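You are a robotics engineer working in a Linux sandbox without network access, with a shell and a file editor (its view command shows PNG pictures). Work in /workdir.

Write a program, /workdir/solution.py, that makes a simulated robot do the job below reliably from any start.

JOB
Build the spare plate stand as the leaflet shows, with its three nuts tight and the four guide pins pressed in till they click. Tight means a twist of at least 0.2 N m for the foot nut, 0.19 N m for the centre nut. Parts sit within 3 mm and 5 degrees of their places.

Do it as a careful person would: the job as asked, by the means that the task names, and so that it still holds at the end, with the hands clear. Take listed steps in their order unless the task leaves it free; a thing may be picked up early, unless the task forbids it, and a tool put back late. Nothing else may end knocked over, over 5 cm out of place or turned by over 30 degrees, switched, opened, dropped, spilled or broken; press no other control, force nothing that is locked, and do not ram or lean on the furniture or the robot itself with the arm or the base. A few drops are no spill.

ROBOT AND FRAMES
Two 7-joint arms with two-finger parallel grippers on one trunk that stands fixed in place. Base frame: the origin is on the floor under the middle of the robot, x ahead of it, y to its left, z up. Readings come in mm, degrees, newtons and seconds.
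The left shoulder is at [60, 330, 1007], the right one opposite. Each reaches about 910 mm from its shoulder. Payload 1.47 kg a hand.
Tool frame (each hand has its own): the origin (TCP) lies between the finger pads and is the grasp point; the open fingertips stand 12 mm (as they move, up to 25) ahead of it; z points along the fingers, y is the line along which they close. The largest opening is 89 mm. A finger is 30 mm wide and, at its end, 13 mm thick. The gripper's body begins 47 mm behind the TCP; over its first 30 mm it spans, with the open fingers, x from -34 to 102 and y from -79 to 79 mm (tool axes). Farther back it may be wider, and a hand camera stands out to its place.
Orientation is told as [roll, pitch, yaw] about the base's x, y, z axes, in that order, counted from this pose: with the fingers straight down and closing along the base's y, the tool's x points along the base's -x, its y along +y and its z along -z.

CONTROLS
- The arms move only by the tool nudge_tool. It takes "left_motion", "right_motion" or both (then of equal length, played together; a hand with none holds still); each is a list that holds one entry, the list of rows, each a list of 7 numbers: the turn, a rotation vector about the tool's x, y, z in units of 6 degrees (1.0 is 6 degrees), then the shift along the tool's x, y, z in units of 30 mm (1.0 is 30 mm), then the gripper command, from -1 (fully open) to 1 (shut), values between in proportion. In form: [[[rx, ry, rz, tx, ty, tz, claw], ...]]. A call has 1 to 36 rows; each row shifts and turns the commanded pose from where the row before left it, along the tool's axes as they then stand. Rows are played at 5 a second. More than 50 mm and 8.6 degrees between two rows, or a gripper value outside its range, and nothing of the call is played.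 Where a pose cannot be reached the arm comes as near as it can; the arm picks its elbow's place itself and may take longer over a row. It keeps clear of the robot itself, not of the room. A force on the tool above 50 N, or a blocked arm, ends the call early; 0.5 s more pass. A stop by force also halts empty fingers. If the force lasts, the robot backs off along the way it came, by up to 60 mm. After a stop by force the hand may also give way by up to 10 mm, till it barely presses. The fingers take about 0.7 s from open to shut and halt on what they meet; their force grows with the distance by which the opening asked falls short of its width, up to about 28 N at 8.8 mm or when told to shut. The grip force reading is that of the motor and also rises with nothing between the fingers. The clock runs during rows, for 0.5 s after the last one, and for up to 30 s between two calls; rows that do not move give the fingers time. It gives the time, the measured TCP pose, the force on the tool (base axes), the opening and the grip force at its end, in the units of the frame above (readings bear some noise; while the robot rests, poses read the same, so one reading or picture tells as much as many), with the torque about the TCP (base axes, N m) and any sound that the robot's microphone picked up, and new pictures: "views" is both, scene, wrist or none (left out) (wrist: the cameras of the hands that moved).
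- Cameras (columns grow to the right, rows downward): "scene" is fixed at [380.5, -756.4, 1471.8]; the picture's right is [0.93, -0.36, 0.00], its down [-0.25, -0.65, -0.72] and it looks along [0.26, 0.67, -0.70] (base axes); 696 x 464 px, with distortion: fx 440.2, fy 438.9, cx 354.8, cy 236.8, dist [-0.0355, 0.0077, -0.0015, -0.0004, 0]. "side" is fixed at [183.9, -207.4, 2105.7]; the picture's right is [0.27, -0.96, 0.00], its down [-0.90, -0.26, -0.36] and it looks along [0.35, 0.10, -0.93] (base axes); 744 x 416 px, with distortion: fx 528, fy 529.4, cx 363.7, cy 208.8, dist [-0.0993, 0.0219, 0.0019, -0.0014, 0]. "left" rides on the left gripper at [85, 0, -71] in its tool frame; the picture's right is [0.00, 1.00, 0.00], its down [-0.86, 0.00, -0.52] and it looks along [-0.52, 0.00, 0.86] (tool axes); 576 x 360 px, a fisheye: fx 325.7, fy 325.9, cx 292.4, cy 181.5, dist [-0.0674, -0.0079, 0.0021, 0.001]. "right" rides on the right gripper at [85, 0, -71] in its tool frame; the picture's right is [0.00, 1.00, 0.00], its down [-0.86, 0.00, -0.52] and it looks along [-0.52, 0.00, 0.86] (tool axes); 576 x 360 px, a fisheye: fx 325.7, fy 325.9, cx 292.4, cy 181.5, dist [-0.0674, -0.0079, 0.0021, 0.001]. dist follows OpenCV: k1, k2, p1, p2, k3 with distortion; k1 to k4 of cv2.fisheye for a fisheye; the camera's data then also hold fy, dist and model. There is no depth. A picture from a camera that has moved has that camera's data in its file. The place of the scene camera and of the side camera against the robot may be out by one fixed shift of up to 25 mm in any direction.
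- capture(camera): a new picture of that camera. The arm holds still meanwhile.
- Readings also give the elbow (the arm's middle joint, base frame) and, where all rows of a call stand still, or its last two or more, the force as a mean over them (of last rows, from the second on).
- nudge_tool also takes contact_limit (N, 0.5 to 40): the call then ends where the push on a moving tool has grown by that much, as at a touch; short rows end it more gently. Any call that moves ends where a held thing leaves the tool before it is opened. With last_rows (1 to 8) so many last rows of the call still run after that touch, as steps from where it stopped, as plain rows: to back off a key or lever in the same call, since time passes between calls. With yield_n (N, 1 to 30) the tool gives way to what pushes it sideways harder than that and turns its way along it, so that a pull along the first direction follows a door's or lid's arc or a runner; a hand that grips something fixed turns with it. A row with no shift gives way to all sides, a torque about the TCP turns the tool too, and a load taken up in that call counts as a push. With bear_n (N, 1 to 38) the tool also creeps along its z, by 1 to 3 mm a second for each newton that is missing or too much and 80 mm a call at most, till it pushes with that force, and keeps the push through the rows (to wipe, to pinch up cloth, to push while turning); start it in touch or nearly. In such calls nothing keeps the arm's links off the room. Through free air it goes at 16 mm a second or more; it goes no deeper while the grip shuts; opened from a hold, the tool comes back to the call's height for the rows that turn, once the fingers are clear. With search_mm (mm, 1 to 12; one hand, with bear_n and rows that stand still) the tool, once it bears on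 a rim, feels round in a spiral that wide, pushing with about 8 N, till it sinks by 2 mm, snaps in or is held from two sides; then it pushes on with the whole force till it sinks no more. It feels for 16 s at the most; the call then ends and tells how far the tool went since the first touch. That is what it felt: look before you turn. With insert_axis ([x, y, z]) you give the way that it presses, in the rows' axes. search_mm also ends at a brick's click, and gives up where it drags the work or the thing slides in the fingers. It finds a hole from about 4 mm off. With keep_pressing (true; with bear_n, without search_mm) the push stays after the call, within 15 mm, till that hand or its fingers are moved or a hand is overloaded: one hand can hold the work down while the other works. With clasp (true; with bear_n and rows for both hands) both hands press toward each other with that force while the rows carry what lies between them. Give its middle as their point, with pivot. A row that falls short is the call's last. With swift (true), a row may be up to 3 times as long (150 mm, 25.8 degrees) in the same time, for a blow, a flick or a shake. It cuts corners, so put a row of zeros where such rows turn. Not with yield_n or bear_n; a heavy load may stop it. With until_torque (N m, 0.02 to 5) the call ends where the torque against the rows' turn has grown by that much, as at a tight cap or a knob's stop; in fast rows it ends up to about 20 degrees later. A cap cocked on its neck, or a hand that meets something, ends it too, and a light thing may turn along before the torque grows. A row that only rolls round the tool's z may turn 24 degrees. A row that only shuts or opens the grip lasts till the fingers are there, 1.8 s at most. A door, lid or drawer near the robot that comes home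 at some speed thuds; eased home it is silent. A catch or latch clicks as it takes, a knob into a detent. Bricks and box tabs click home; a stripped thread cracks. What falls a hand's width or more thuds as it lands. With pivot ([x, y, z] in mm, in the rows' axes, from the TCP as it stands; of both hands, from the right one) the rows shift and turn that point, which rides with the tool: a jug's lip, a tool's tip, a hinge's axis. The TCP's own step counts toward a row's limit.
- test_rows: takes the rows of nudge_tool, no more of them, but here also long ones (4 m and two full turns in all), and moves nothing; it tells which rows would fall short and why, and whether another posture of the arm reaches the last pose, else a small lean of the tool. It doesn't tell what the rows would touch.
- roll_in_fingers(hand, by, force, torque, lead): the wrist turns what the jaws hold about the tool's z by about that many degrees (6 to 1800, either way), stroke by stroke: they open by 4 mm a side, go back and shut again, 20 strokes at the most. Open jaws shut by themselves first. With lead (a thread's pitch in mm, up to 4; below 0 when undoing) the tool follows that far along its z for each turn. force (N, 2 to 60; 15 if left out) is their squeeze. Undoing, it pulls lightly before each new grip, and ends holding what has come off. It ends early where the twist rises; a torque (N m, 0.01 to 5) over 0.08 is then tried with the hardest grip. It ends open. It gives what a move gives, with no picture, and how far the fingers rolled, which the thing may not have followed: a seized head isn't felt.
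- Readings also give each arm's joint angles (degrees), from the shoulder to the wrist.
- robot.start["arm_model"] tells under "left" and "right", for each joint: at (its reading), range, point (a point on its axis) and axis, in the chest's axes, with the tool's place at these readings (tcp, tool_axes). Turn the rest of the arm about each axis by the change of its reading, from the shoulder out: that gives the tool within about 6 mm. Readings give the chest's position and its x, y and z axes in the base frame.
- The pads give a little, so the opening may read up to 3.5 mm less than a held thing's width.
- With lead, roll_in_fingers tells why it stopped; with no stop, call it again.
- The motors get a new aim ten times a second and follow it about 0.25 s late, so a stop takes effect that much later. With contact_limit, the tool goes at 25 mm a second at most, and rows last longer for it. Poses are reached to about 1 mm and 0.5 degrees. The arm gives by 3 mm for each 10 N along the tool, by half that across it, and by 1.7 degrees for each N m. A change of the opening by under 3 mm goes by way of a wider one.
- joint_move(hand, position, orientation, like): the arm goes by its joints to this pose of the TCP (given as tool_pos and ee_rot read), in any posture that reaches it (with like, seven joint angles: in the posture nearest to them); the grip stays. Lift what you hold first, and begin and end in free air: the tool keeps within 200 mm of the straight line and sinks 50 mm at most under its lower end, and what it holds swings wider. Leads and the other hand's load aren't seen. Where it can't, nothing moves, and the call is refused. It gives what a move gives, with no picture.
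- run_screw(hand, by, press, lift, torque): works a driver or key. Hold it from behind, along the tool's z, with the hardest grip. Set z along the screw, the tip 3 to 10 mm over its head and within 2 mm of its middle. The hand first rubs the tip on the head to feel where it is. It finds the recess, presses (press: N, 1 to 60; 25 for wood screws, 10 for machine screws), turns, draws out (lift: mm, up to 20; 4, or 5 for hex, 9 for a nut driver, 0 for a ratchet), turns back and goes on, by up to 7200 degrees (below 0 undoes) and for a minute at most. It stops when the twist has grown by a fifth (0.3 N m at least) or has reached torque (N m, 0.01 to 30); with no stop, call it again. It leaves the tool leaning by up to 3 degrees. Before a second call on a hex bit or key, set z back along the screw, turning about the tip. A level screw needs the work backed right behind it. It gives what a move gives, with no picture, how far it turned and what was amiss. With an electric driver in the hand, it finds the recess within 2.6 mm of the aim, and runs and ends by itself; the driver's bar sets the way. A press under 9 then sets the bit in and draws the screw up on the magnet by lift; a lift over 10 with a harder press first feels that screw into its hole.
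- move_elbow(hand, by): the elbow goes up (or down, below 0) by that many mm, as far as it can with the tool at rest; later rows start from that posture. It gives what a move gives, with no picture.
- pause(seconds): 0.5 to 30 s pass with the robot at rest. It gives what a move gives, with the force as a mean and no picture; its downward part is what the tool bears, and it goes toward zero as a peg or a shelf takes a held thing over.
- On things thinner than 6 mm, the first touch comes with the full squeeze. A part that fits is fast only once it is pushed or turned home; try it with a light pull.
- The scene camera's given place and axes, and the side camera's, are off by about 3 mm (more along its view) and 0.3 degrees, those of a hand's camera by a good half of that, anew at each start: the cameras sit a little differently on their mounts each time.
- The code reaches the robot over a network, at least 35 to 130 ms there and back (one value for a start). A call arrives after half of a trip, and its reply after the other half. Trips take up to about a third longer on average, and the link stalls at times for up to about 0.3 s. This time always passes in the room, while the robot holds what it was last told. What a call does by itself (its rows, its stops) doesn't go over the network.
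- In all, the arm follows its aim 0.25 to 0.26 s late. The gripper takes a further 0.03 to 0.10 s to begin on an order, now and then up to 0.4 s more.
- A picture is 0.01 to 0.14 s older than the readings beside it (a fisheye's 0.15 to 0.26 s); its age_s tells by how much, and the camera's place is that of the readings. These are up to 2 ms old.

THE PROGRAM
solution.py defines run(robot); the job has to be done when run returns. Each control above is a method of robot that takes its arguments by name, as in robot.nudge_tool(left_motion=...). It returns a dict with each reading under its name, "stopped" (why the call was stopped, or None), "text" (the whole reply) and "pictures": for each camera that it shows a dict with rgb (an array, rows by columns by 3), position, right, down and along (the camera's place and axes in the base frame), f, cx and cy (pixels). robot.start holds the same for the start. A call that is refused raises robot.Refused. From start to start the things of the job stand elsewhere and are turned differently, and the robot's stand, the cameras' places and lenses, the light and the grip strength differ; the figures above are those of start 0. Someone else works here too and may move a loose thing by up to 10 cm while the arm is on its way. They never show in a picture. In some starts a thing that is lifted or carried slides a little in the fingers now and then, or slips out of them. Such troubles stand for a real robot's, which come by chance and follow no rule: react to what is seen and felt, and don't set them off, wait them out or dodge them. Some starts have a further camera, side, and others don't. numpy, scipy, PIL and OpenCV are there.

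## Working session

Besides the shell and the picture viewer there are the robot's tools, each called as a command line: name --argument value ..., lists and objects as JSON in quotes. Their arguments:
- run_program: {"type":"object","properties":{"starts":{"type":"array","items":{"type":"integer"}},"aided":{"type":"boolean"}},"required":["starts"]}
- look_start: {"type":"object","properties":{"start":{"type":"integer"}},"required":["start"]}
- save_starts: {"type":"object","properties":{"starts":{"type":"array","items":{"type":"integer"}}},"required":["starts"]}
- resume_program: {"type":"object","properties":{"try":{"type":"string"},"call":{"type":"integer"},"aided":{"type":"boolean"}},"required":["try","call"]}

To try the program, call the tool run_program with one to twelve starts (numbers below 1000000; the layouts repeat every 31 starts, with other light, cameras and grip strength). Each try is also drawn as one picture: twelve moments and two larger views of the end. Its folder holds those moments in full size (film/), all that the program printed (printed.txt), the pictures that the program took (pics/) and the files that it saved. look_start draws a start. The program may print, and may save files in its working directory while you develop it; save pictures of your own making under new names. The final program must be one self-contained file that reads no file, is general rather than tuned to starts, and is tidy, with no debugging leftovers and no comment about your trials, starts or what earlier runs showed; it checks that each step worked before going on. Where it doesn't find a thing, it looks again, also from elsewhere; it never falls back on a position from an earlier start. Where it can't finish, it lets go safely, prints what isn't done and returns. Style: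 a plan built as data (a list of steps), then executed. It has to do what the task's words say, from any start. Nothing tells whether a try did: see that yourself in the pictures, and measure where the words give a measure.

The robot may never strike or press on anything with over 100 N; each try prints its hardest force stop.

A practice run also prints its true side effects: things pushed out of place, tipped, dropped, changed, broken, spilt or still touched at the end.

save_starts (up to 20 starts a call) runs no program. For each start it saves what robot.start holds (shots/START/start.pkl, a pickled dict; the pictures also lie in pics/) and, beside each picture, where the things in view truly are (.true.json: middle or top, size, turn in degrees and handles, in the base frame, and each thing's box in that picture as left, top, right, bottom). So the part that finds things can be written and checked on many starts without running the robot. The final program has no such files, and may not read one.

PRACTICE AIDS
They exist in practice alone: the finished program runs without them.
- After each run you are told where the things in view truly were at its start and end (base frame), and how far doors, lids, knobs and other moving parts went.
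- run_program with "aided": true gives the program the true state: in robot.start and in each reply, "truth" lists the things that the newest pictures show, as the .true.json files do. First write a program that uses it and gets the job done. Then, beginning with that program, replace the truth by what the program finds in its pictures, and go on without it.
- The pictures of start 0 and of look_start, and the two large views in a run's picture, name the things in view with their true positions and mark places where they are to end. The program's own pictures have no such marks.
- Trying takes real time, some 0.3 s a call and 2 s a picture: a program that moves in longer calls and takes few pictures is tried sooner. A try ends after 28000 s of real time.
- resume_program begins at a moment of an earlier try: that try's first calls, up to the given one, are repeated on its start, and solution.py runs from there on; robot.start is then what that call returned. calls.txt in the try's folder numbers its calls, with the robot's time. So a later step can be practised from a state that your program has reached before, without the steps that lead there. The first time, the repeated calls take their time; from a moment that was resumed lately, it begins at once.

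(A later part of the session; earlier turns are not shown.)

```bash
cd /workdir; cat dev/src/a_geometry.py dev/src/b_parts.py
```

```text
"""Builds the spare plate stand from the leaflet.

The hand cameras find the parts and keep a model of the table up to date, a
planner picks a hand, a grasp and a clear path for each part, and the steps of
PLAN are carried out in order, each checked before the next one begins.
Lengths are in mm, angles in degrees, poses are 4 x 4 matrices in the base frame.
"""
import contextlib
import itertools
import math
from dataclasses import dataclass, field, replace

import cv2
import numpy as np
from numpy.linalg import inv, norm
from scipy.spatial.transform import Rotation

HANDS = ("left", "right")
TABLE = 740.0


class Trouble(Exception):
    """Something did not go as planned."""


# ---------------------------------------------------------------- geometry

def frame(place=(0, 0, 0), yaw=0.0, pitch=0.0, roll=0.0):
    (cy, sy), (cp, sp), (cr, sr) = ((math.cos(a), math.sin(a)) for a in map(math.radians, (yaw, pitch, roll)))
    return np.array([[cy * cp, cy * sp * sr - sy * cr, cy * sp * cr + sy * sr, place[0]],
                     [sy * cp, sy * sp * sr + cy * cr, sy * sp * cr - cy * sr, place[1]],
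                     [-sp, cp * sr, cp * cr, place[2]],
                     [0.0, 0.0, 0.0, 1.0]])


def twist(amounts):
    """The small motion given by three shifts and three turns about x, y and z."""
    return frame(amounts[:3], *amounts[:2:-1])


def apply(pose, points):
    return np.asarray(points, float) @ pose[:3, :3].T + pose[:3, 3]


def shifted(pose, by):
    return frame(by) @ pose


def raised(pose, by):
    return shifted(pose, (0, 0, by))


def turned(pose, centre, angle):
    """The pose after a turn about the vertical through a point."""
    return frame(centre, angle) @ frame(-np.asarray(centre)) @ pose


def heading(vector):
    return math.degrees(math.atan2(vector[1], vector[0]))


def wrap(angle):
    return (angle + 180) % 360 - 180


def turn_between(a, b):
    return math.degrees(math.acos(np.clip((np.trace(a[:3, :3].T @ b[:3, :3]) - 1) / 2, -1, 1)))


class Solids:
    """A union of boxes and cylinders, each with its own frame and half sizes."""

    def __init__(self, poses=(), halves=(), rounds=()):
        self.poses = np.reshape(poses, (-1, 4, 4)).astype(float)
        self.halves = np.reshape(halves, (-1, 3)).astype(float)
        self.rounds = np.array(rounds, bool)

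    def __add__(self, other):
        return Solids(np.concatenate([self.poses, other.poses]), np.concatenate([self.halves, other.halves]),
                      np.concatenate([self.rounds, other.rounds]))

    def __iter__(self):
        return (Solids(*one) for one in zip(self.poses, self.halves, self.rounds[:, None]))

    def at(self, pose):
        return Solids(pose @ self.poses, self.halves, self.rounds)

    def grown(self, by):
        return Solids(self.poses, self.halves + by, self.rounds)

    def local(self, points):
        return (np.asarray(points, float)[None] - self.poses[:, None, :3, 3]) @ self.poses[:, :3, :3]

    def distances(self, points):
        """The signed distance of every point from every solid."""
        local = self.local(points)
        out = np.abs(local) - self.halves[:, None]
        radial = np.hypot(local[self.rounds, :, 0], local[self.rounds, :, 1]) - self.halves[self.rounds, :1]
        out[self.rounds, :, 0], out[self.rounds, :, 1] = radial, -np.inf
        return norm(np.maximum(out, 0), axis=2) + np.minimum(out.max(axis=2), 0)

    def distance(self, points):
        return self.distances(points).min(axis=0, initial=np.inf)

    def only(self, keep):
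        return Solids(self.poses[keep], self.halves[keep], self.rounds[keep])

    def near(self, point, radius):
        return self.only(self.distances([point])[:, 0] < radius)

    def gaps(self, poses, others, rise=0.0):
        """The least room between these solids, set at each pose and swept up by rise, and each of the others."""
        mine = poses[:, None] @ self.poses
        mine[..., 2, 3] += rise / 2
        found = others.distances(mine[..., :3, 3].reshape(-1, 3)).T.reshape(*mine.shape[:2], -1)
        found -= norm(self.halves, axis=1)[:, None] + rise / 2
        pose, own, other = np.nonzero(found < 30)
        a, b = mine[pose, own], others.poses[other]
        axes_a, axes_b = a[:, :3, :3].transpose(0, 2, 1), b[:, :3, :3].transpose(0, 2, 1)
        both = np.concatenate([axes_a, axes_b], axis=1)
        axes = np.concatenate([both, np.cross(both, (0, 0, 1)), np.cross(axes_a[:, :, None], axes_b[:, None]).reshape(-1, 9, 3)], axis=1) + 1e-9
        axes /= norm(axes, axis=2, keepdims=True)
        room = np.abs(axes @ (b - a)[:, :3, 3:])[..., 0] - np.abs(axes[..., 2]) * rise / 2
        for placed, halves, rounds in ((a, self.halves[own], self.rounds[own]), (b, others.halves[other], others.rounds[other])):
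            x, y, z = (np.abs(axes @ placed[:, :3, :3]) * halves[:, None]).transpose(2, 0, 1)
            room -= np.where(rounds[:, None], np.hypot(x, y), x + y) + z
        found[pose, own, other] = room.max(axis=1, initial=-np.inf)
        return found.min(axis=1)

    def hides(self, eye, points):
        """For each point, whether a solid lies between it and the eye."""
        start = self.local([eye])
        ray = self.local(points) - start + 1e-9
        one, two = (-self.halves[:, None] - start) / ray, (self.halves[:, None] - start) / ray
        enter, leave = np.minimum(one, two), np.maximum(one, two)
        start, ray = start[self.rounds, :, :2], ray[self.rounds, :, :2]
        square = (ray * ray).sum(axis=2)
        middle = -(ray * start).sum(axis=2) / square
        spread = np.sqrt(np.maximum(middle ** 2 - ((start * start).sum(axis=2) - self.halves[self.rounds, :1] ** 2) / square, 0))
        enter[self.rounds, :, 0], leave[self.rounds, :, 0] = middle - spread, middle + spread
        enter, leave = enter.max(axis=2), leave.min(axis=2)
        return ((enter < leave) & (enter < 1) & (leave > 0)).any(axis=0)

    def skin(self, step):
        """Points spread over the surface."""
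        found = [np.zeros((0, 3))]
        for pose, half, is_round in zip(self.poses, self.halves, self.rounds):
            grid = np.stack(np.meshgrid(*(np.linspace(-1, 1, int(2 * h / step) + 2) for h in half)), -1).reshape(-1, 3)
            grid = grid[np.abs(grid).max(axis=1) == 1]
            if is_round:
                grid[:, :2] *= (np.abs(grid[:, :2]).max(axis=1) / (norm(grid[:, :2], axis=1) + 1e-9))[:, None]
            found.append(apply(pose, grid * half))
        return np.concatenate(found)

    def rims(self, step):
        """Points along all edges, as rows of: place, normal of one face, normal of the other."""
        found = [np.zeros((0, 3, 3))]
        for pose, half, is_round in zip(self.poses, self.halves, self.rounds):
            axes, rows = np.eye(3), []
            if is_round:
                for angle in np.linspace(0, math.tau, max(12, int(math.tau * half[0] / step)), endpoint=False):
                    out = np.array([math.cos(angle), math.sin(angle), 0])
                    rows += [(half * (out + end), out, end) for end in (axes[2], -axes[2])]
            else:
                for axis, one, two in itertools.product(range(3), (1, -1), (1, -1)):
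                    count = max(1, int(2 * half[axis] / step))
                    normals = one * axes[axis - 1], two * axes[axis - 2]
                    rows += [(half * (sum(normals) + along * axes[axis]), *normals)
                             for along in (2 * np.arange(count) + 1) / count - 1]
            rows = np.array(rows) @ pose[:3, :3].T
            rows[:, 0] += pose[:3, 3]
            found.append(rows)
        return np.concatenate(found)


def block(xs, ys, zs):
    low, high = np.sort(np.array([xs, ys, zs], float), axis=1).T
    return Solids(frame((low + high) / 2), (high - low) / 2, [False])


def slab(length, width, zs, places=((0, 0),)):
    return union(block((x - length / 2, x + length / 2), (y - width / 2, y + width / 2), zs) for x, y in places)


def rod(diameter, zs, places=((0, 0),)):
    boxes = slab(diameter, diameter, zs, places)
    return Solids(boxes.poses, boxes.halves, ~boxes.rounds)


def union(solids):
    return sum(solids, Solids())


def pair(x):
    return [(x, 0), (-x, 0)]


def corners(x, y):
    return [(x, y), (x, -y), (-x, y), (-x, -y)]


# ---------------------------------------------------------------- the things on the table

@dataclass(eq=False)
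class Kind:
    """A type of thing, lying in one way. Its frame is level and lies in the middle of its underside.

    turns is the number of headings at which it looks the same, faint holds the edges that pictures do not show well.
    For a fallen part, posture is the upright part's frame, and becomes is the kind that one tipping makes of it.
    """
    name: str
    colours: tuple
    solids: Solids
    holes: Solids = field(default_factory=Solids)
    faint: Solids = field(default_factory=Solids)
    turns: int = 2
    count: int = 1
    bevel: float = 0.0
    upright: "Kind" = None
    becomes: "Kind" = None
    posture: np.ndarray = field(default_factory=frame)

    def __post_init__(self):
        self.upright, self.is_round = self.upright or self, self.turns > 2
        self.skin, self.core = self.solids.skin(6), self.solids.grown(-min(2.5, self.solids.halves.min())).skin(6)
        self.height = self.skin[:, 2].max()
        self.radius = norm(self.skin[:, :2], axis=1).max()
        step = np.clip(self.radius / 20, 1.5, 8)
        rims = self.solids.rims(step)
        filled = sum(self.solids.distance(rims[:, 0] + 0.2 * (a * rims[:, 1] + b * rims[:, 2])) < 0
                     for a, b in corners(1, 1))
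        rims[:, 0] -= self.bevel * (rims[:, 1] + rims[:, 2])
        mouths = self.holes.rims(step)
        mouths = mouths[self.solids.distance(mouths[:, 0] + 0.2 * mouths[:, 2]) > 0]
        self.edges = np.concatenate([rims[filled == 1], mouths])

    def fallen(self, manner, posture, turns=1, becomes=None):
        points = self.solids.at(posture).rims(1)[:, 0]
        low, high = points.min(axis=0), points.max(axis=0)
        posture = shifted(posture, -np.append((low + high)[:2] / 2, low[2]))
        return replace(self, name=f"{self.name} {manner}", solids=self.solids.at(posture), holes=self.holes.at(posture),
                       faint=self.faint.at(posture), turns=turns, becomes=becomes or self, posture=posture)


BASE = Kind("base", ("dark",), slab(230, 130, (0, 13)) + rod(6, (13, 34), pair(78)), bevel=0.3)
COLUMN = Kind("column", ("metal",), slab(190, 56, (0, 6)) + slab(80, 42.4, (6, 136)),
              rod(8.5, (0, 6), pair(78)) + slab(73, 35, (3, 136)))
SLIDE = Kind("slide", ("dark",), slab(72, 33.5, (0, 55)) + slab(79.4, 42.4, (55, 68.5))
             + rod(5.5, (68.5, 91)) + rod(5.5, (68.5, 76), pair(28)), faint=slab(80, 40, (-1, 3)))
CARRIER = Kind("carrier", ("metal",), slab(94, 48, (0, 10)) + slab(30, 120, (0, 10), pair(62))
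               + rod(5, (10, 17), corners(54, 31.5)), rod(8.5, (0, 10), [(0, 0)] + pair(28)) + rod(9.5, (0, 10), corners(62, 50)),
               bevel=0.35)
RAIL = Kind("rail", ("blue",), slab(122, 18, (0, 16)), count=2)
FOOT_NUT = Kind("foot nut", ("orange", "wood"), rod(25.1, (0, 16)) + rod(27, (0.8, 15)), rod(7, (0, 16)) + rod(10.4, (8, 16)),
                turns=24, count=2, faint=rod(30, (14, 15.5)) + rod(30, (-1, 0.5)))
CENTRE_NUT = Kind("centre nut", ("metal", "wood", "orange"), rod(23.2, (0, 12.3)) + rod(25.6, (0.7, 11.5)), rod(7.2, (0, 12.3)) + rod(10.6, (6, 12.3)),
                  turns=24, faint=rod(30, (11, 12)) + rod(30, (-1, 0.4)))
PIN = Kind("guide pin", ("red",), rod(6, (0, 8)) + rod(13.6, (8, 29)) + rod(6.2, (29, 38.6)), turns=24, count=4,
           faint=rod(16, (28.5, 38)) + rod(16, (-1, 2)))
HOLDER = Kind("parts holder", ("dark",), slab(84, 84, (0, 17)))
REST = Kind("wooden rest", ("wood", "orange"), slab(102, 10, (0, 12)) + slab(10, 76, (0, 12), pair(56)))
LEAFLET = Kind("leaflet", ("metal", "dark", "blue", "red", "orange", "wood"), slab(420, 193, (0, 2)))
LEAFLET_BOARD = Kind("leaflet's board", (), slab(420, 2, (0, 328)).at(frame((0, -96, 0), roll=-36)))
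FINISHED_STAND = Kind("finished stand", (), slab(80, 43, (0, 162)) + slab(154, 120, (162, 200)))
PARTS = (COLUMN, CARRIER, SLIDE, RAIL, FOOT_NUT, PIN, CENTRE_NUT)
NUTS = (FOOT_NUT, CENTRE_NUT)

FLAT_COLUMN = COLUMN.fallen("lying flat", frame(pitch=93) @ frame(yaw=90))
FLAT_SLIDE = SLIDE.fallen("lying flat", frame(pitch=85.4) @ frame(yaw=90))
SLIDE_ON_EDGE = SLIDE.fallen("on its edge", frame(pitch=86.2))
FOOT_NUT_ON_EDGE = FOOT_NUT.fallen("on its edge", frame(pitch=90))
CENTRE_NUT_ON_EDGE = CENTRE_NUT.fallen("on its edge", frame(pitch=90))
FOOT_NUT_UPSIDE_DOWN = FOOT_NUT.fallen("upside down", frame(pitch=180), 24, FOOT_NUT_ON_EDGE)
CENTRE_NUT_UPSIDE_DOWN = CENTRE_NUT.fallen("upside down", frame(pitch=180), 24, CENTRE_NUT_ON_EDGE)
LYING_PIN = PIN.fallen("lying down", frame(pitch=90))
RAIL_ON_END = RAIL.fallen("on its end", frame(pitch=90))
RAIL_ON_SIDE = RAIL.fallen("on its side", frame(roll=90), 2, RAIL_ON_END)
RAIL_UPSIDE_DOWN = RAIL.fallen("upside down", frame(roll=180), 2, RAIL_ON_END)
FLAT_RAILS = (RAIL, RAIL_ON_SIDE, RAIL_UPSIDE_DOWN)
OTHER_WAY_UP = {RAIL: RAIL_UPSIDE_DOWN, FOOT_NUT: FOOT_NUT_UPSIDE_DOWN, FOOT_NUT_UPSIDE_DOWN: FOOT_NUT,
                CENTRE_NUT: CENTRE_NUT_UPSIDE_DOWN, CENTRE_NUT_UPSIDE_DOWN: CENTRE_NUT}
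# The fallen parts that their outline tells from upright ones.
FALLEN = (FLAT_COLUMN, FLAT_SLIDE, SLIDE_ON_EDGE, FOOT_NUT_ON_EDGE, CENTRE_NUT_ON_EDGE, LYING_PIN, RAIL_ON_SIDE, RAIL_ON_END)


@dataclass(eq=False)
class Thing:
    kind: Kind
    pose: np.ndarray
    loose: bool = True

    @property
    def place(self):
        return self.pose[:3, 3]

    @property
    def solids(self):
        return self.kind.solids.at(self.pose)

    def distance_from(self, pose):
        """How far any point of it would shift if it took that pose."""
        return np.abs(apply(pose, self.kind.skin) - apply(self.pose, self.kind.skin)).max()

    @property
    def is_propped(self):
        """Whether it rests on something other than the table."""
        return self.place[2] > TABLE + 1.5 or self.pose[2, 2] < math.cos(math.radians(1.5))
```

```bash
cd /workdir; cat dev/src/f_planner.py
```

```text
# ---------------------------------------------------------------- planning

HOVER = 60.0
SWING = rod(220, (0, 50), pair(178))
LEANS = (0, *(sign * lean for lean in (10, 18, 25, 32, 39, 46, 55, 65) for sign in (1, -1)))


@dataclass(eq=False)
class Grip:
    """A way to hold a part: the tool's pose in the part's frame, and the fingers' gap while holding and when open."""
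    pose: np.ndarray
    width: float
    opening: float
    cost: float


def grips(width, floors, offsets=(0,), yaw=0, slack=(12, 6), cost=0.0):
    """Grips across one pair of faces, leaning about the line of closing, with the fingers' lowest corner at a floor."""
    found = []
    for (rank, floor), offset, pitch, gap in itertools.product(enumerate(floors), offsets, LEANS, slack):
        lean, side = abs(pitch), 1 if pitch < 0 else -1
        pose = tool((0, 0, 0), 0, pitch)
        corner = np.array([offset - side * 15 * (1 - lean / 45), 0, floor])
        pose[:3, 3] = corner - pose[:3, :3] @ (15 * side, 0, fingertip(width))
        found.append(Grip(frame(yaw=yaw) @ pose, width, min(width + gap, OPEN),
                          cost + (lean / (25 if pitch > 0 else 19)) ** 2 + abs(offset) / 40 + 0.6 * rank + 0.5 * (gap < 10)))
    return found


def both_ways(width, floors, offsets, yaw=0, **options):
    """Grips with the camera on either side."""
    return grips(width, floors, offsets, yaw, **options) + grips(width, floors, np.negative(offsets), yaw + 180, **options)


ALONG_RAIL = (0, -30, 30, -42, 42)
GRIPS = {
    COLUMN: grips(42, (85, 100)) + grips(80, (104,), yaw=90, slack=(9,), cost=3),
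    SLIDE: grips(43, (57,), (0, -15, 15)) + grips(81, (57,), yaw=90, slack=(8,), cost=4),
    CARRIER: grips(48, (2.0, 4.0), (0, -20, 20)),
    RAIL: grips(18, (2.5, 6), ALONG_RAIL),
    FOOT_NUT: grips(28, (2.5,)) + grips(28, (2.5, 6), (-7, 7), cost=3),
    CENTRE_NUT: grips(26, (3.0,)) + grips(26, (3.0, 5), (-7, 7), cost=3),
    PIN: grips(14, (13, 19), (0, -8, 8)),
    FLAT_COLUMN: both_ways(80, (8, 16), (5, 25), slack=(9,)),
    FLAT_SLIDE: both_ways(80, (8, 16), (16,), slack=(9,)) + both_ways(72, (8,), (-24,), slack=(12,), cost=3),
    SLIDE_ON_EDGE: both_ways(43, (30, 45), (16,)),
    FOOT_NUT_ON_EDGE: both_ways(28, (2.5,), (0, -11, 11)) + both_ways(16, (6, 16), (0, -10, 10), yaw=90, cost=1),
    CENTRE_NUT_ON_EDGE: both_ways(26, (2.5,), (0, -11, 11)) + both_ways(12.5, (6, 16), (0, -10, 10), yaw=90, cost=1),
    FOOT_NUT_UPSIDE_DOWN: grips(28, (2.5,), (0, -7, 7)),
    CENTRE_NUT_UPSIDE_DOWN: grips(26, (2.5,), (0, -7, 7)),
    LYING_PIN: (both_ways(14, (2.0,), (0, 5)) + both_ways(14, (2.0,), (-18, -10, 10, 18), slack=(6,), cost=3)
                + both_ways(39, (2.0,), (0, -11, 11), yaw=90, cost=4)),
    RAIL_ON_END: both_ways(18, (65, 85), (15.5,)) + both_ways(18, (95,), (0,)),
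    RAIL_ON_SIDE: grips(16, (2.5, 6), ALONG_RAIL),
    RAIL_UPSIDE_DOWN: grips(18, (2.5, 6), ALONG_RAIL),
}


def skew_grips(width, floors, offsets, skews, yaws=(0,)):
    """Grips set askew, whose closing turns a part that the hand cannot get square to."""
    found = []
    for skew, side, offset, yaw in itertools.product(skews, (1, -1), offsets, yaws):
        span = (width + 30 * math.sin(math.radians(skew))) / math.cos(math.radians(skew))
        found += [replace(grip, pose=frame((offset, 0, 0)) @ grip.pose, cost=grip.cost + abs(offset) / 20)
                  for grip in grips(span, floors, yaw=yaw + side * skew, slack=(24, 10))]
    return found


SKEW_GRIPS = {SLIDE: skew_grips(43, (48, 57), (0,), (22, 32)),
              LYING_PIN: skew_grips(14, (2,), (0, -10, 10), (15, 30, 45), (0, 180)),
              **dict.fromkeys(FLAT_RAILS, skew_grips(18, (3,), (0, -30, 30), (30, 45)))}


@dataclass(eq=False)
class Move:
    """One carrying of a part: which hand, how it holds the part, and the part's pose at the end."""
    thing: Thing
    hand: str
    grip: Grip
    held: np.ndarray
    goal: np.ndarray
    cost: float
    purpose: str = "fit"


def symmetries(kind):
    return np.array([frame(yaw=yaw) for yaw in range(0, 360, 360 // kind.turns)])


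def room_around(hand, poses, riding, solids, rise=0.0):
    """For each tool pose and each solid, the room left by the palm, the forearm and what else rides with the tool."""
    links = Posture(hand, poses).links
    forearm = solids.distances(links.reshape(-1, 3)).T.reshape(*links.shape[:2], -1).min(axis=1) - LINK_RADIUS
    return np.minimum((PALM + riding).gaps(poses, solids, rise), forearm)


def crowding(hand, poses, grip, solids, rise, own=Solids()):
    """How tight it is to come down to each pose, close, open and rise again: 0 with room to spare, infinite if impossible."""
    room = np.concatenate([room_around(hand, poses, fingers(grip.opening) + fingers(grip.width + 1), solids, rise),
                           room_around(hand, poses, fingers(grip.opening), own.grown(-0.5), rise)], axis=1)
    return np.where(room.min(axis=1) < 0.6, np.inf, 3 * ((1 - room / 5).clip(0) ** 2).sum(axis=1))


class Options:
    """The costs of holding a part with one hand at each of a set of poses, worked out only as far as needed."""

    def __init__(self, hand, choices, poses, solids, rise, own=Solids()):
        self.hand, self.choices, self.poses, self.rise, self.own = hand, choices, poses, rise, own
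        self.solids = solids.near(poses[0, :3, 3], 480)
        self.tools = poses[None] @ np.array([grip.pose for grip in choices])[:, None]
        self.strain = np.maximum(*(Posture(hand, raised(self.tools, by)).strain for by in (0, rise))).reshape(len(choices), -1)

    def best(self, index, limit):
        """The cheapest pose for a grip and its cost, which is infinite if there is none under the limit."""
        costs = np.where(self.strain[index] < limit, self.strain[index], np.inf)
        possible = np.isfinite(costs)
        if possible.any():
            costs[possible] += crowding(self.hand, self.tools[index, possible], self.choices[index], self.solids, self.rise, self.own)
        return self.poses[costs.argmin()], costs.min()


def plan_carry(bench, thing, goals, rise, limit=30.0):
    """The best way to carry a thing to one of the goals in one go, or None."""
    choices, turns, others, best = GRIPS[thing.kind], symmetries(thing.kind), bench.obstacles(thing), None
    for hand in HANDS:
        picks = Options(hand, choices, thing.pose @ turns, others, HOVER, thing.solids)
        puts = Options(hand, choices, np.concatenate([goal @ turns for goal in goals]), others, rise)
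        bounds = np.array([grip.cost for grip in choices]) + picks.strain.min(axis=1) + puts.strain.min(axis=1)
        for index in np.argsort(bounds):
            grip = choices[index]
            if bounds[index] + 2 >= limit:
                break
            end, put_cost = puts.best(index, limit - grip.cost - picks.strain[index].min())
            start, pick_cost = picks.best(index, limit - grip.cost - put_cost)
            if grip.cost + pick_cost + put_cost < limit:
                limit, turn = grip.cost + pick_cost + put_cost, inv(thing.pose) @ start
                best = Move(thing, hand, grip, turn @ grip.pose, end @ inv(turn), limit)
    return best


def free_poses(bench, thing, kind, count=14):
    """Groups of poses on bare table for the thing as that kind, those with most room and nearest to both arms first."""
    others = bench.solids(thing)
    if kind.height > 50:
        others += SWING.at(bench.all(BASE)[0].pose)
    edge = 30 + kind.radius / 2
    xs, ys = (np.arange(low + edge, high - edge, 20) for low, high in (bench.xs, bench.ys))
    spots = np.stack(np.meshgrid(xs, ys, [TABLE]), -1).reshape(-1, 3)
    room = others.distance(spots + (0, 0, 6)) - kind.radius
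    costs = np.max([norm(spots - shoulder(hand), axis=1) for hand in HANDS], axis=0) - 4 * room.clip(max=40)
    for _ in range(count):
        spot = spots[costs.argmin()]
        costs[norm(spots - spot, axis=1) < 50] = np.inf
        poses = np.array([frame(spot, yaw) for yaw in range(0, 360 // kind.turns, 30)])
        poses = poses[kind.solids.gaps(poses, others).min(axis=1) > 12]
        if len(poses):
            yield list(poses)


def can_lift(bench, thing, limit=50.0):
    return plan_carry(bench, thing, [thing.pose], HOVER, limit)


def plan_staging(bench, thing, works, limit=30.0):
    """The best way to set a thing down elsewhere on the table so that works() then holds, or None."""
    start, best = thing.pose, None
    for poses in free_poses(bench, thing, thing.kind) if can_lift(bench, thing) else ():
        while poses and (move := plan_carry(bench, thing, poses, HOVER, best.cost - 2 if best else limit)):
            thing.pose = move.goal
            best = replace(move, purpose="stage") if works() else best
            thing.pose = start
            poses = [pose for pose in poses if min(turn_between(pose @ turn, move.goal) for turn in symmetries(thing.kind)) > 1]
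    return best


def tipping(kind):
    """The frame of the kind that a fallen part becomes, in its present frame."""
    return kind.posture @ inv(kind.becomes.posture)


def plan_tipping(bench, thing, spots, limit):
    """The best way to give a fallen part a quarter turn and set it down, or None. A nut may be let go just above the table."""
    kind, best = thing.kind.becomes, None
    fall = 6 if kind in NUTS else 0
    for poses in free_poses(bench, thing, kind, spots):
        goals = [raised(pose @ turn, fall) @ inv(tipping(thing.kind)) for pose in poses for turn in symmetries(kind)]
        best = plan_carry(bench, thing, goals, HOVER, best.cost - 2 if best else limit) or best
    return best and replace(best, purpose="tip")


def plan_clearing(bench, places, works, *but):
    """A way to move aside one loose part near one of the places so that works() then holds, or None."""
    def distance(thing):
        return thing.solids.distance(places).min()

    for thing in sorted(bench.things, key=distance):
        if thing.loose and thing.kind in GRIPS and thing not in but and distance(thing) < 250:
            bench.things.remove(thing)
            helps = works()
            bench.things.append(thing)
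            move = helps and plan_staging(bench, thing, works)
            if move:
                return move
    return None


def plan_twist(bench, thing):
    """A skew grip that turns a thing where it lies, or None."""
    choices, best = SKEW_GRIPS.get(thing.kind), None
    swept = rod(2 * thing.kind.radius, (1, 10)).gaps(thing.pose[None], bench.solids(thing))
    for hand in HANDS if choices and (swept.min() > 0 or thing.kind is LYING_PIN) else ():
        picks = Options(hand, choices, thing.pose @ symmetries(thing.kind), bench.obstacles(thing), HOVER, thing.solids)
        for index, grip in enumerate(choices):
            start, cost = picks.best(index, 10)
            if cost + grip.cost < (best.cost if best else np.inf):
                best = Move(thing, hand, grip, inv(thing.pose) @ start @ grip.pose, thing.pose, cost + grip.cost, "twist")
    return best


def plan_righting(bench, thing):
    """The next move toward standing a fallen part up, or None."""
    if not can_lift(bench, thing):
        return plan_clearing(bench, [thing.place], lambda: can_lift(bench, thing), thing)
    return (plan_tipping(bench, thing, 14, 16) or plan_staging(bench, thing, lambda: plan_tipping(bench, thing, 2, 14))
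            or plan_tipping(bench, thing, 14, 40))


def plan_fetching(bench, thing):
    """A move that brings a thing nearer if the hands could not get at it past the finished stand, or None."""
    stand = Thing(FINISHED_STAND, bench.all(BASE)[0].pose, loose=False)
    later = replace(bench, things=[stand] + [other for other in bench.things if not other.loose])
    if can_lift(later, thing, 12):
        return None
    return plan_staging(bench, thing, lambda: can_lift(later, thing, 4)) or plan_twist(bench, thing)


def plan_move(bench, things, goal, rise):
    """The next move that brings one of the things to the goal or nearer to it, or None."""
    moves = itertools.chain([plan_fitting(bench, [thing for thing in things if not thing.kind.becomes], goal, rise)],
                            (plan_righting(bench, thing) for thing in things if thing.kind.becomes),
                            (plan_twist(bench, thing) for thing in things))
    return next(filter(None, moves), None)


def plan_fitting(bench, things, goal, rise):
    """The best way to carry one of the things to the goal, or a move that makes this easier, or None."""
    best = None
    for thing in sorted(things, key=lambda thing: norm(thing.place - goal[:3, 3])):
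        best = plan_carry(bench, thing, [goal], rise, best.cost - 1 if best else 30) or best
    is_tall = any(thing.kind.height > 50 for thing in things)
    if best and best.cost < (5 if is_tall else 9):
        return best
    for thing in things:
        limit = best.cost - 3 if best else 30

        def works():
            return plan_carry(bench, thing, [goal], rise, limit)

        move = plan_staging(bench, thing, works, limit + 5 * is_tall) or plan_clearing(bench, [thing.place, goal[:3, 3]], works, thing)
        if move:
            return move
    return best


@dataclass(eq=False)
class Strokes:
    """How a nut is turned: the hand, the grip, the yaws between which it swings and the yaw at which it comes and goes."""
    hand: str
    grip: Grip
    first: float
    last: float
    entry: float


def plan_strokes(bench, kind, seated, *but):
    """The best strokes with which to turn a nut down to its seat, or None."""
    best, best_score = None, -np.inf
    solids = bench.obstacles(*but).near(seated[:3, 3], 400)
    for hand, grip in itertools.product(HANDS, GRIPS[kind]):
        if grip.cost >= 3 or grip.opening < grip.width + 10:
            continue
        yaws = outward(hand, seated[:3, 3]) + np.arange(140, -141, -10)
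        poses = np.array([frame(seated[:3, 3], yaw) @ grip.pose for yaw in yaws])
        costs, entries = (Posture(hand, raised(poses, rise)).strain + crowding(hand, poses, grip, solids, rise) for rise in (10, HOVER))
        for first, steps in itertools.product(range(len(yaws)), range(4, 13)):
            run = slice(first, first + steps + 1)
            score = 4 * math.log(steps) - costs[run].max() - entries[run].min() / 2 - grip.cost / 2
            if first + steps < len(yaws) and score > best_score:
                best, best_score = Strokes(hand, grip, *yaws[run][[0, -1, entries[run].argmin()]]), score
    return best


def legs(pose, top):
    """Ways from a pose up to a height: straight, slanting along the tool, or with a step aside first."""
    rise = top - pose[2, 3]
    yield [pose, raised(pose, rise)]
    yield [pose, shifted(pose, (*(-min(rise, 120) * pose[:2, 2]), rise))]
    for distance, angle in itertools.product((40, 90), range(0, 360, 45)):
        aside = shifted(pose, distance * frame(yaw=angle)[:3, 0])
        yield [pose, aside, raised(aside, rise)]


def route(hand, start, end, riding, solids, pits=None):
    """A path that keeps the hand and what it holds well clear of everything: up, across and down, low and plain if it can be.

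    With a load, pits are the places not to carry it over, and a low way round is better than a high way across.
    """
    ends = np.array([start, end])
    end_room = room_around(hand, ends, riding, solids)
    if end_room[1].min() < -2:
        raise Trouble("there is no room for the hand")

    def best_of(ways, enough):
        best = -np.inf, None, None
        for stops in ways:
            path = [pose for a, b in zip(stops, stops[1:]) if not np.allclose(a, b) for pose in line(hand, a, b, 36)]
            path = np.array(within_reach(hand, path or stops[-1:]))
            room, away = room_around(hand, path, riding, solids), norm(path[:, :3, 3] - ends[:, None, :3, 3], axis=2)
            needed, wanted = (np.minimum(cap, (end_room[:, None].clip(max=near) - 1 + gain * away[..., None]).min(axis=0))
                              for cap, near, gain in ((6, 3, 0.02), (28, 8, 0.25)))
            score = (room - wanted).min() + 50 * min((room - needed).min(), 0)
            if pits:
                score -= 3 * (pits.distance(path[away.min(axis=0) > 30, :3, 3]) < 0).sum()
            if score > best[0] + 2:
                best = score, stops, list(path)
            if best[0] >= enough:
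                break
        return best

    def ways_round():
        (x, y, _), turning = end[:3, 3], line(hand, start, end, turn=1)
        spots = sorted(itertools.product(x + np.arange(-120, 241, 60), y + np.arange(-240, 241, 60)),
                       key=lambda spot: norm(ends[:, :2, 3] - spot, axis=1).sum())
        for top, spot, pose in itertools.product((low, low + 40), spots[:36], (end, turning[len(turning) // 2])):
            yield [start, raised(start, top - start[2, 3]), shifted(pose, (*spot, top) - pose[:3, 3]), raised(end, top - end[2, 3]), end]

    def crossings(enough):
        for pull, top in itertools.product((0, 120), np.arange(low, max(low, 1120) + 1, 30)):
            up, down = (best_of(legs(pose, top), enough)[1] for pose in (start, end))
            yield up + [shifted(leg[-1], (-pull, 0, 0)) for leg in (up, down)] + down[::-1]

    low, score = max(start[2, 3], end[2, 3]), -np.inf
    if pits and low < TABLE + 130:
        score, _, path = best_of(itertools.chain(itertools.islice(crossings(-12), 2), ways_round()), -2)
    if score < -14:
        score, _, path = best_of(crossings(-12), -2)
    if score < -150:
        raise Trouble("there is no clear path")
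    return path
```

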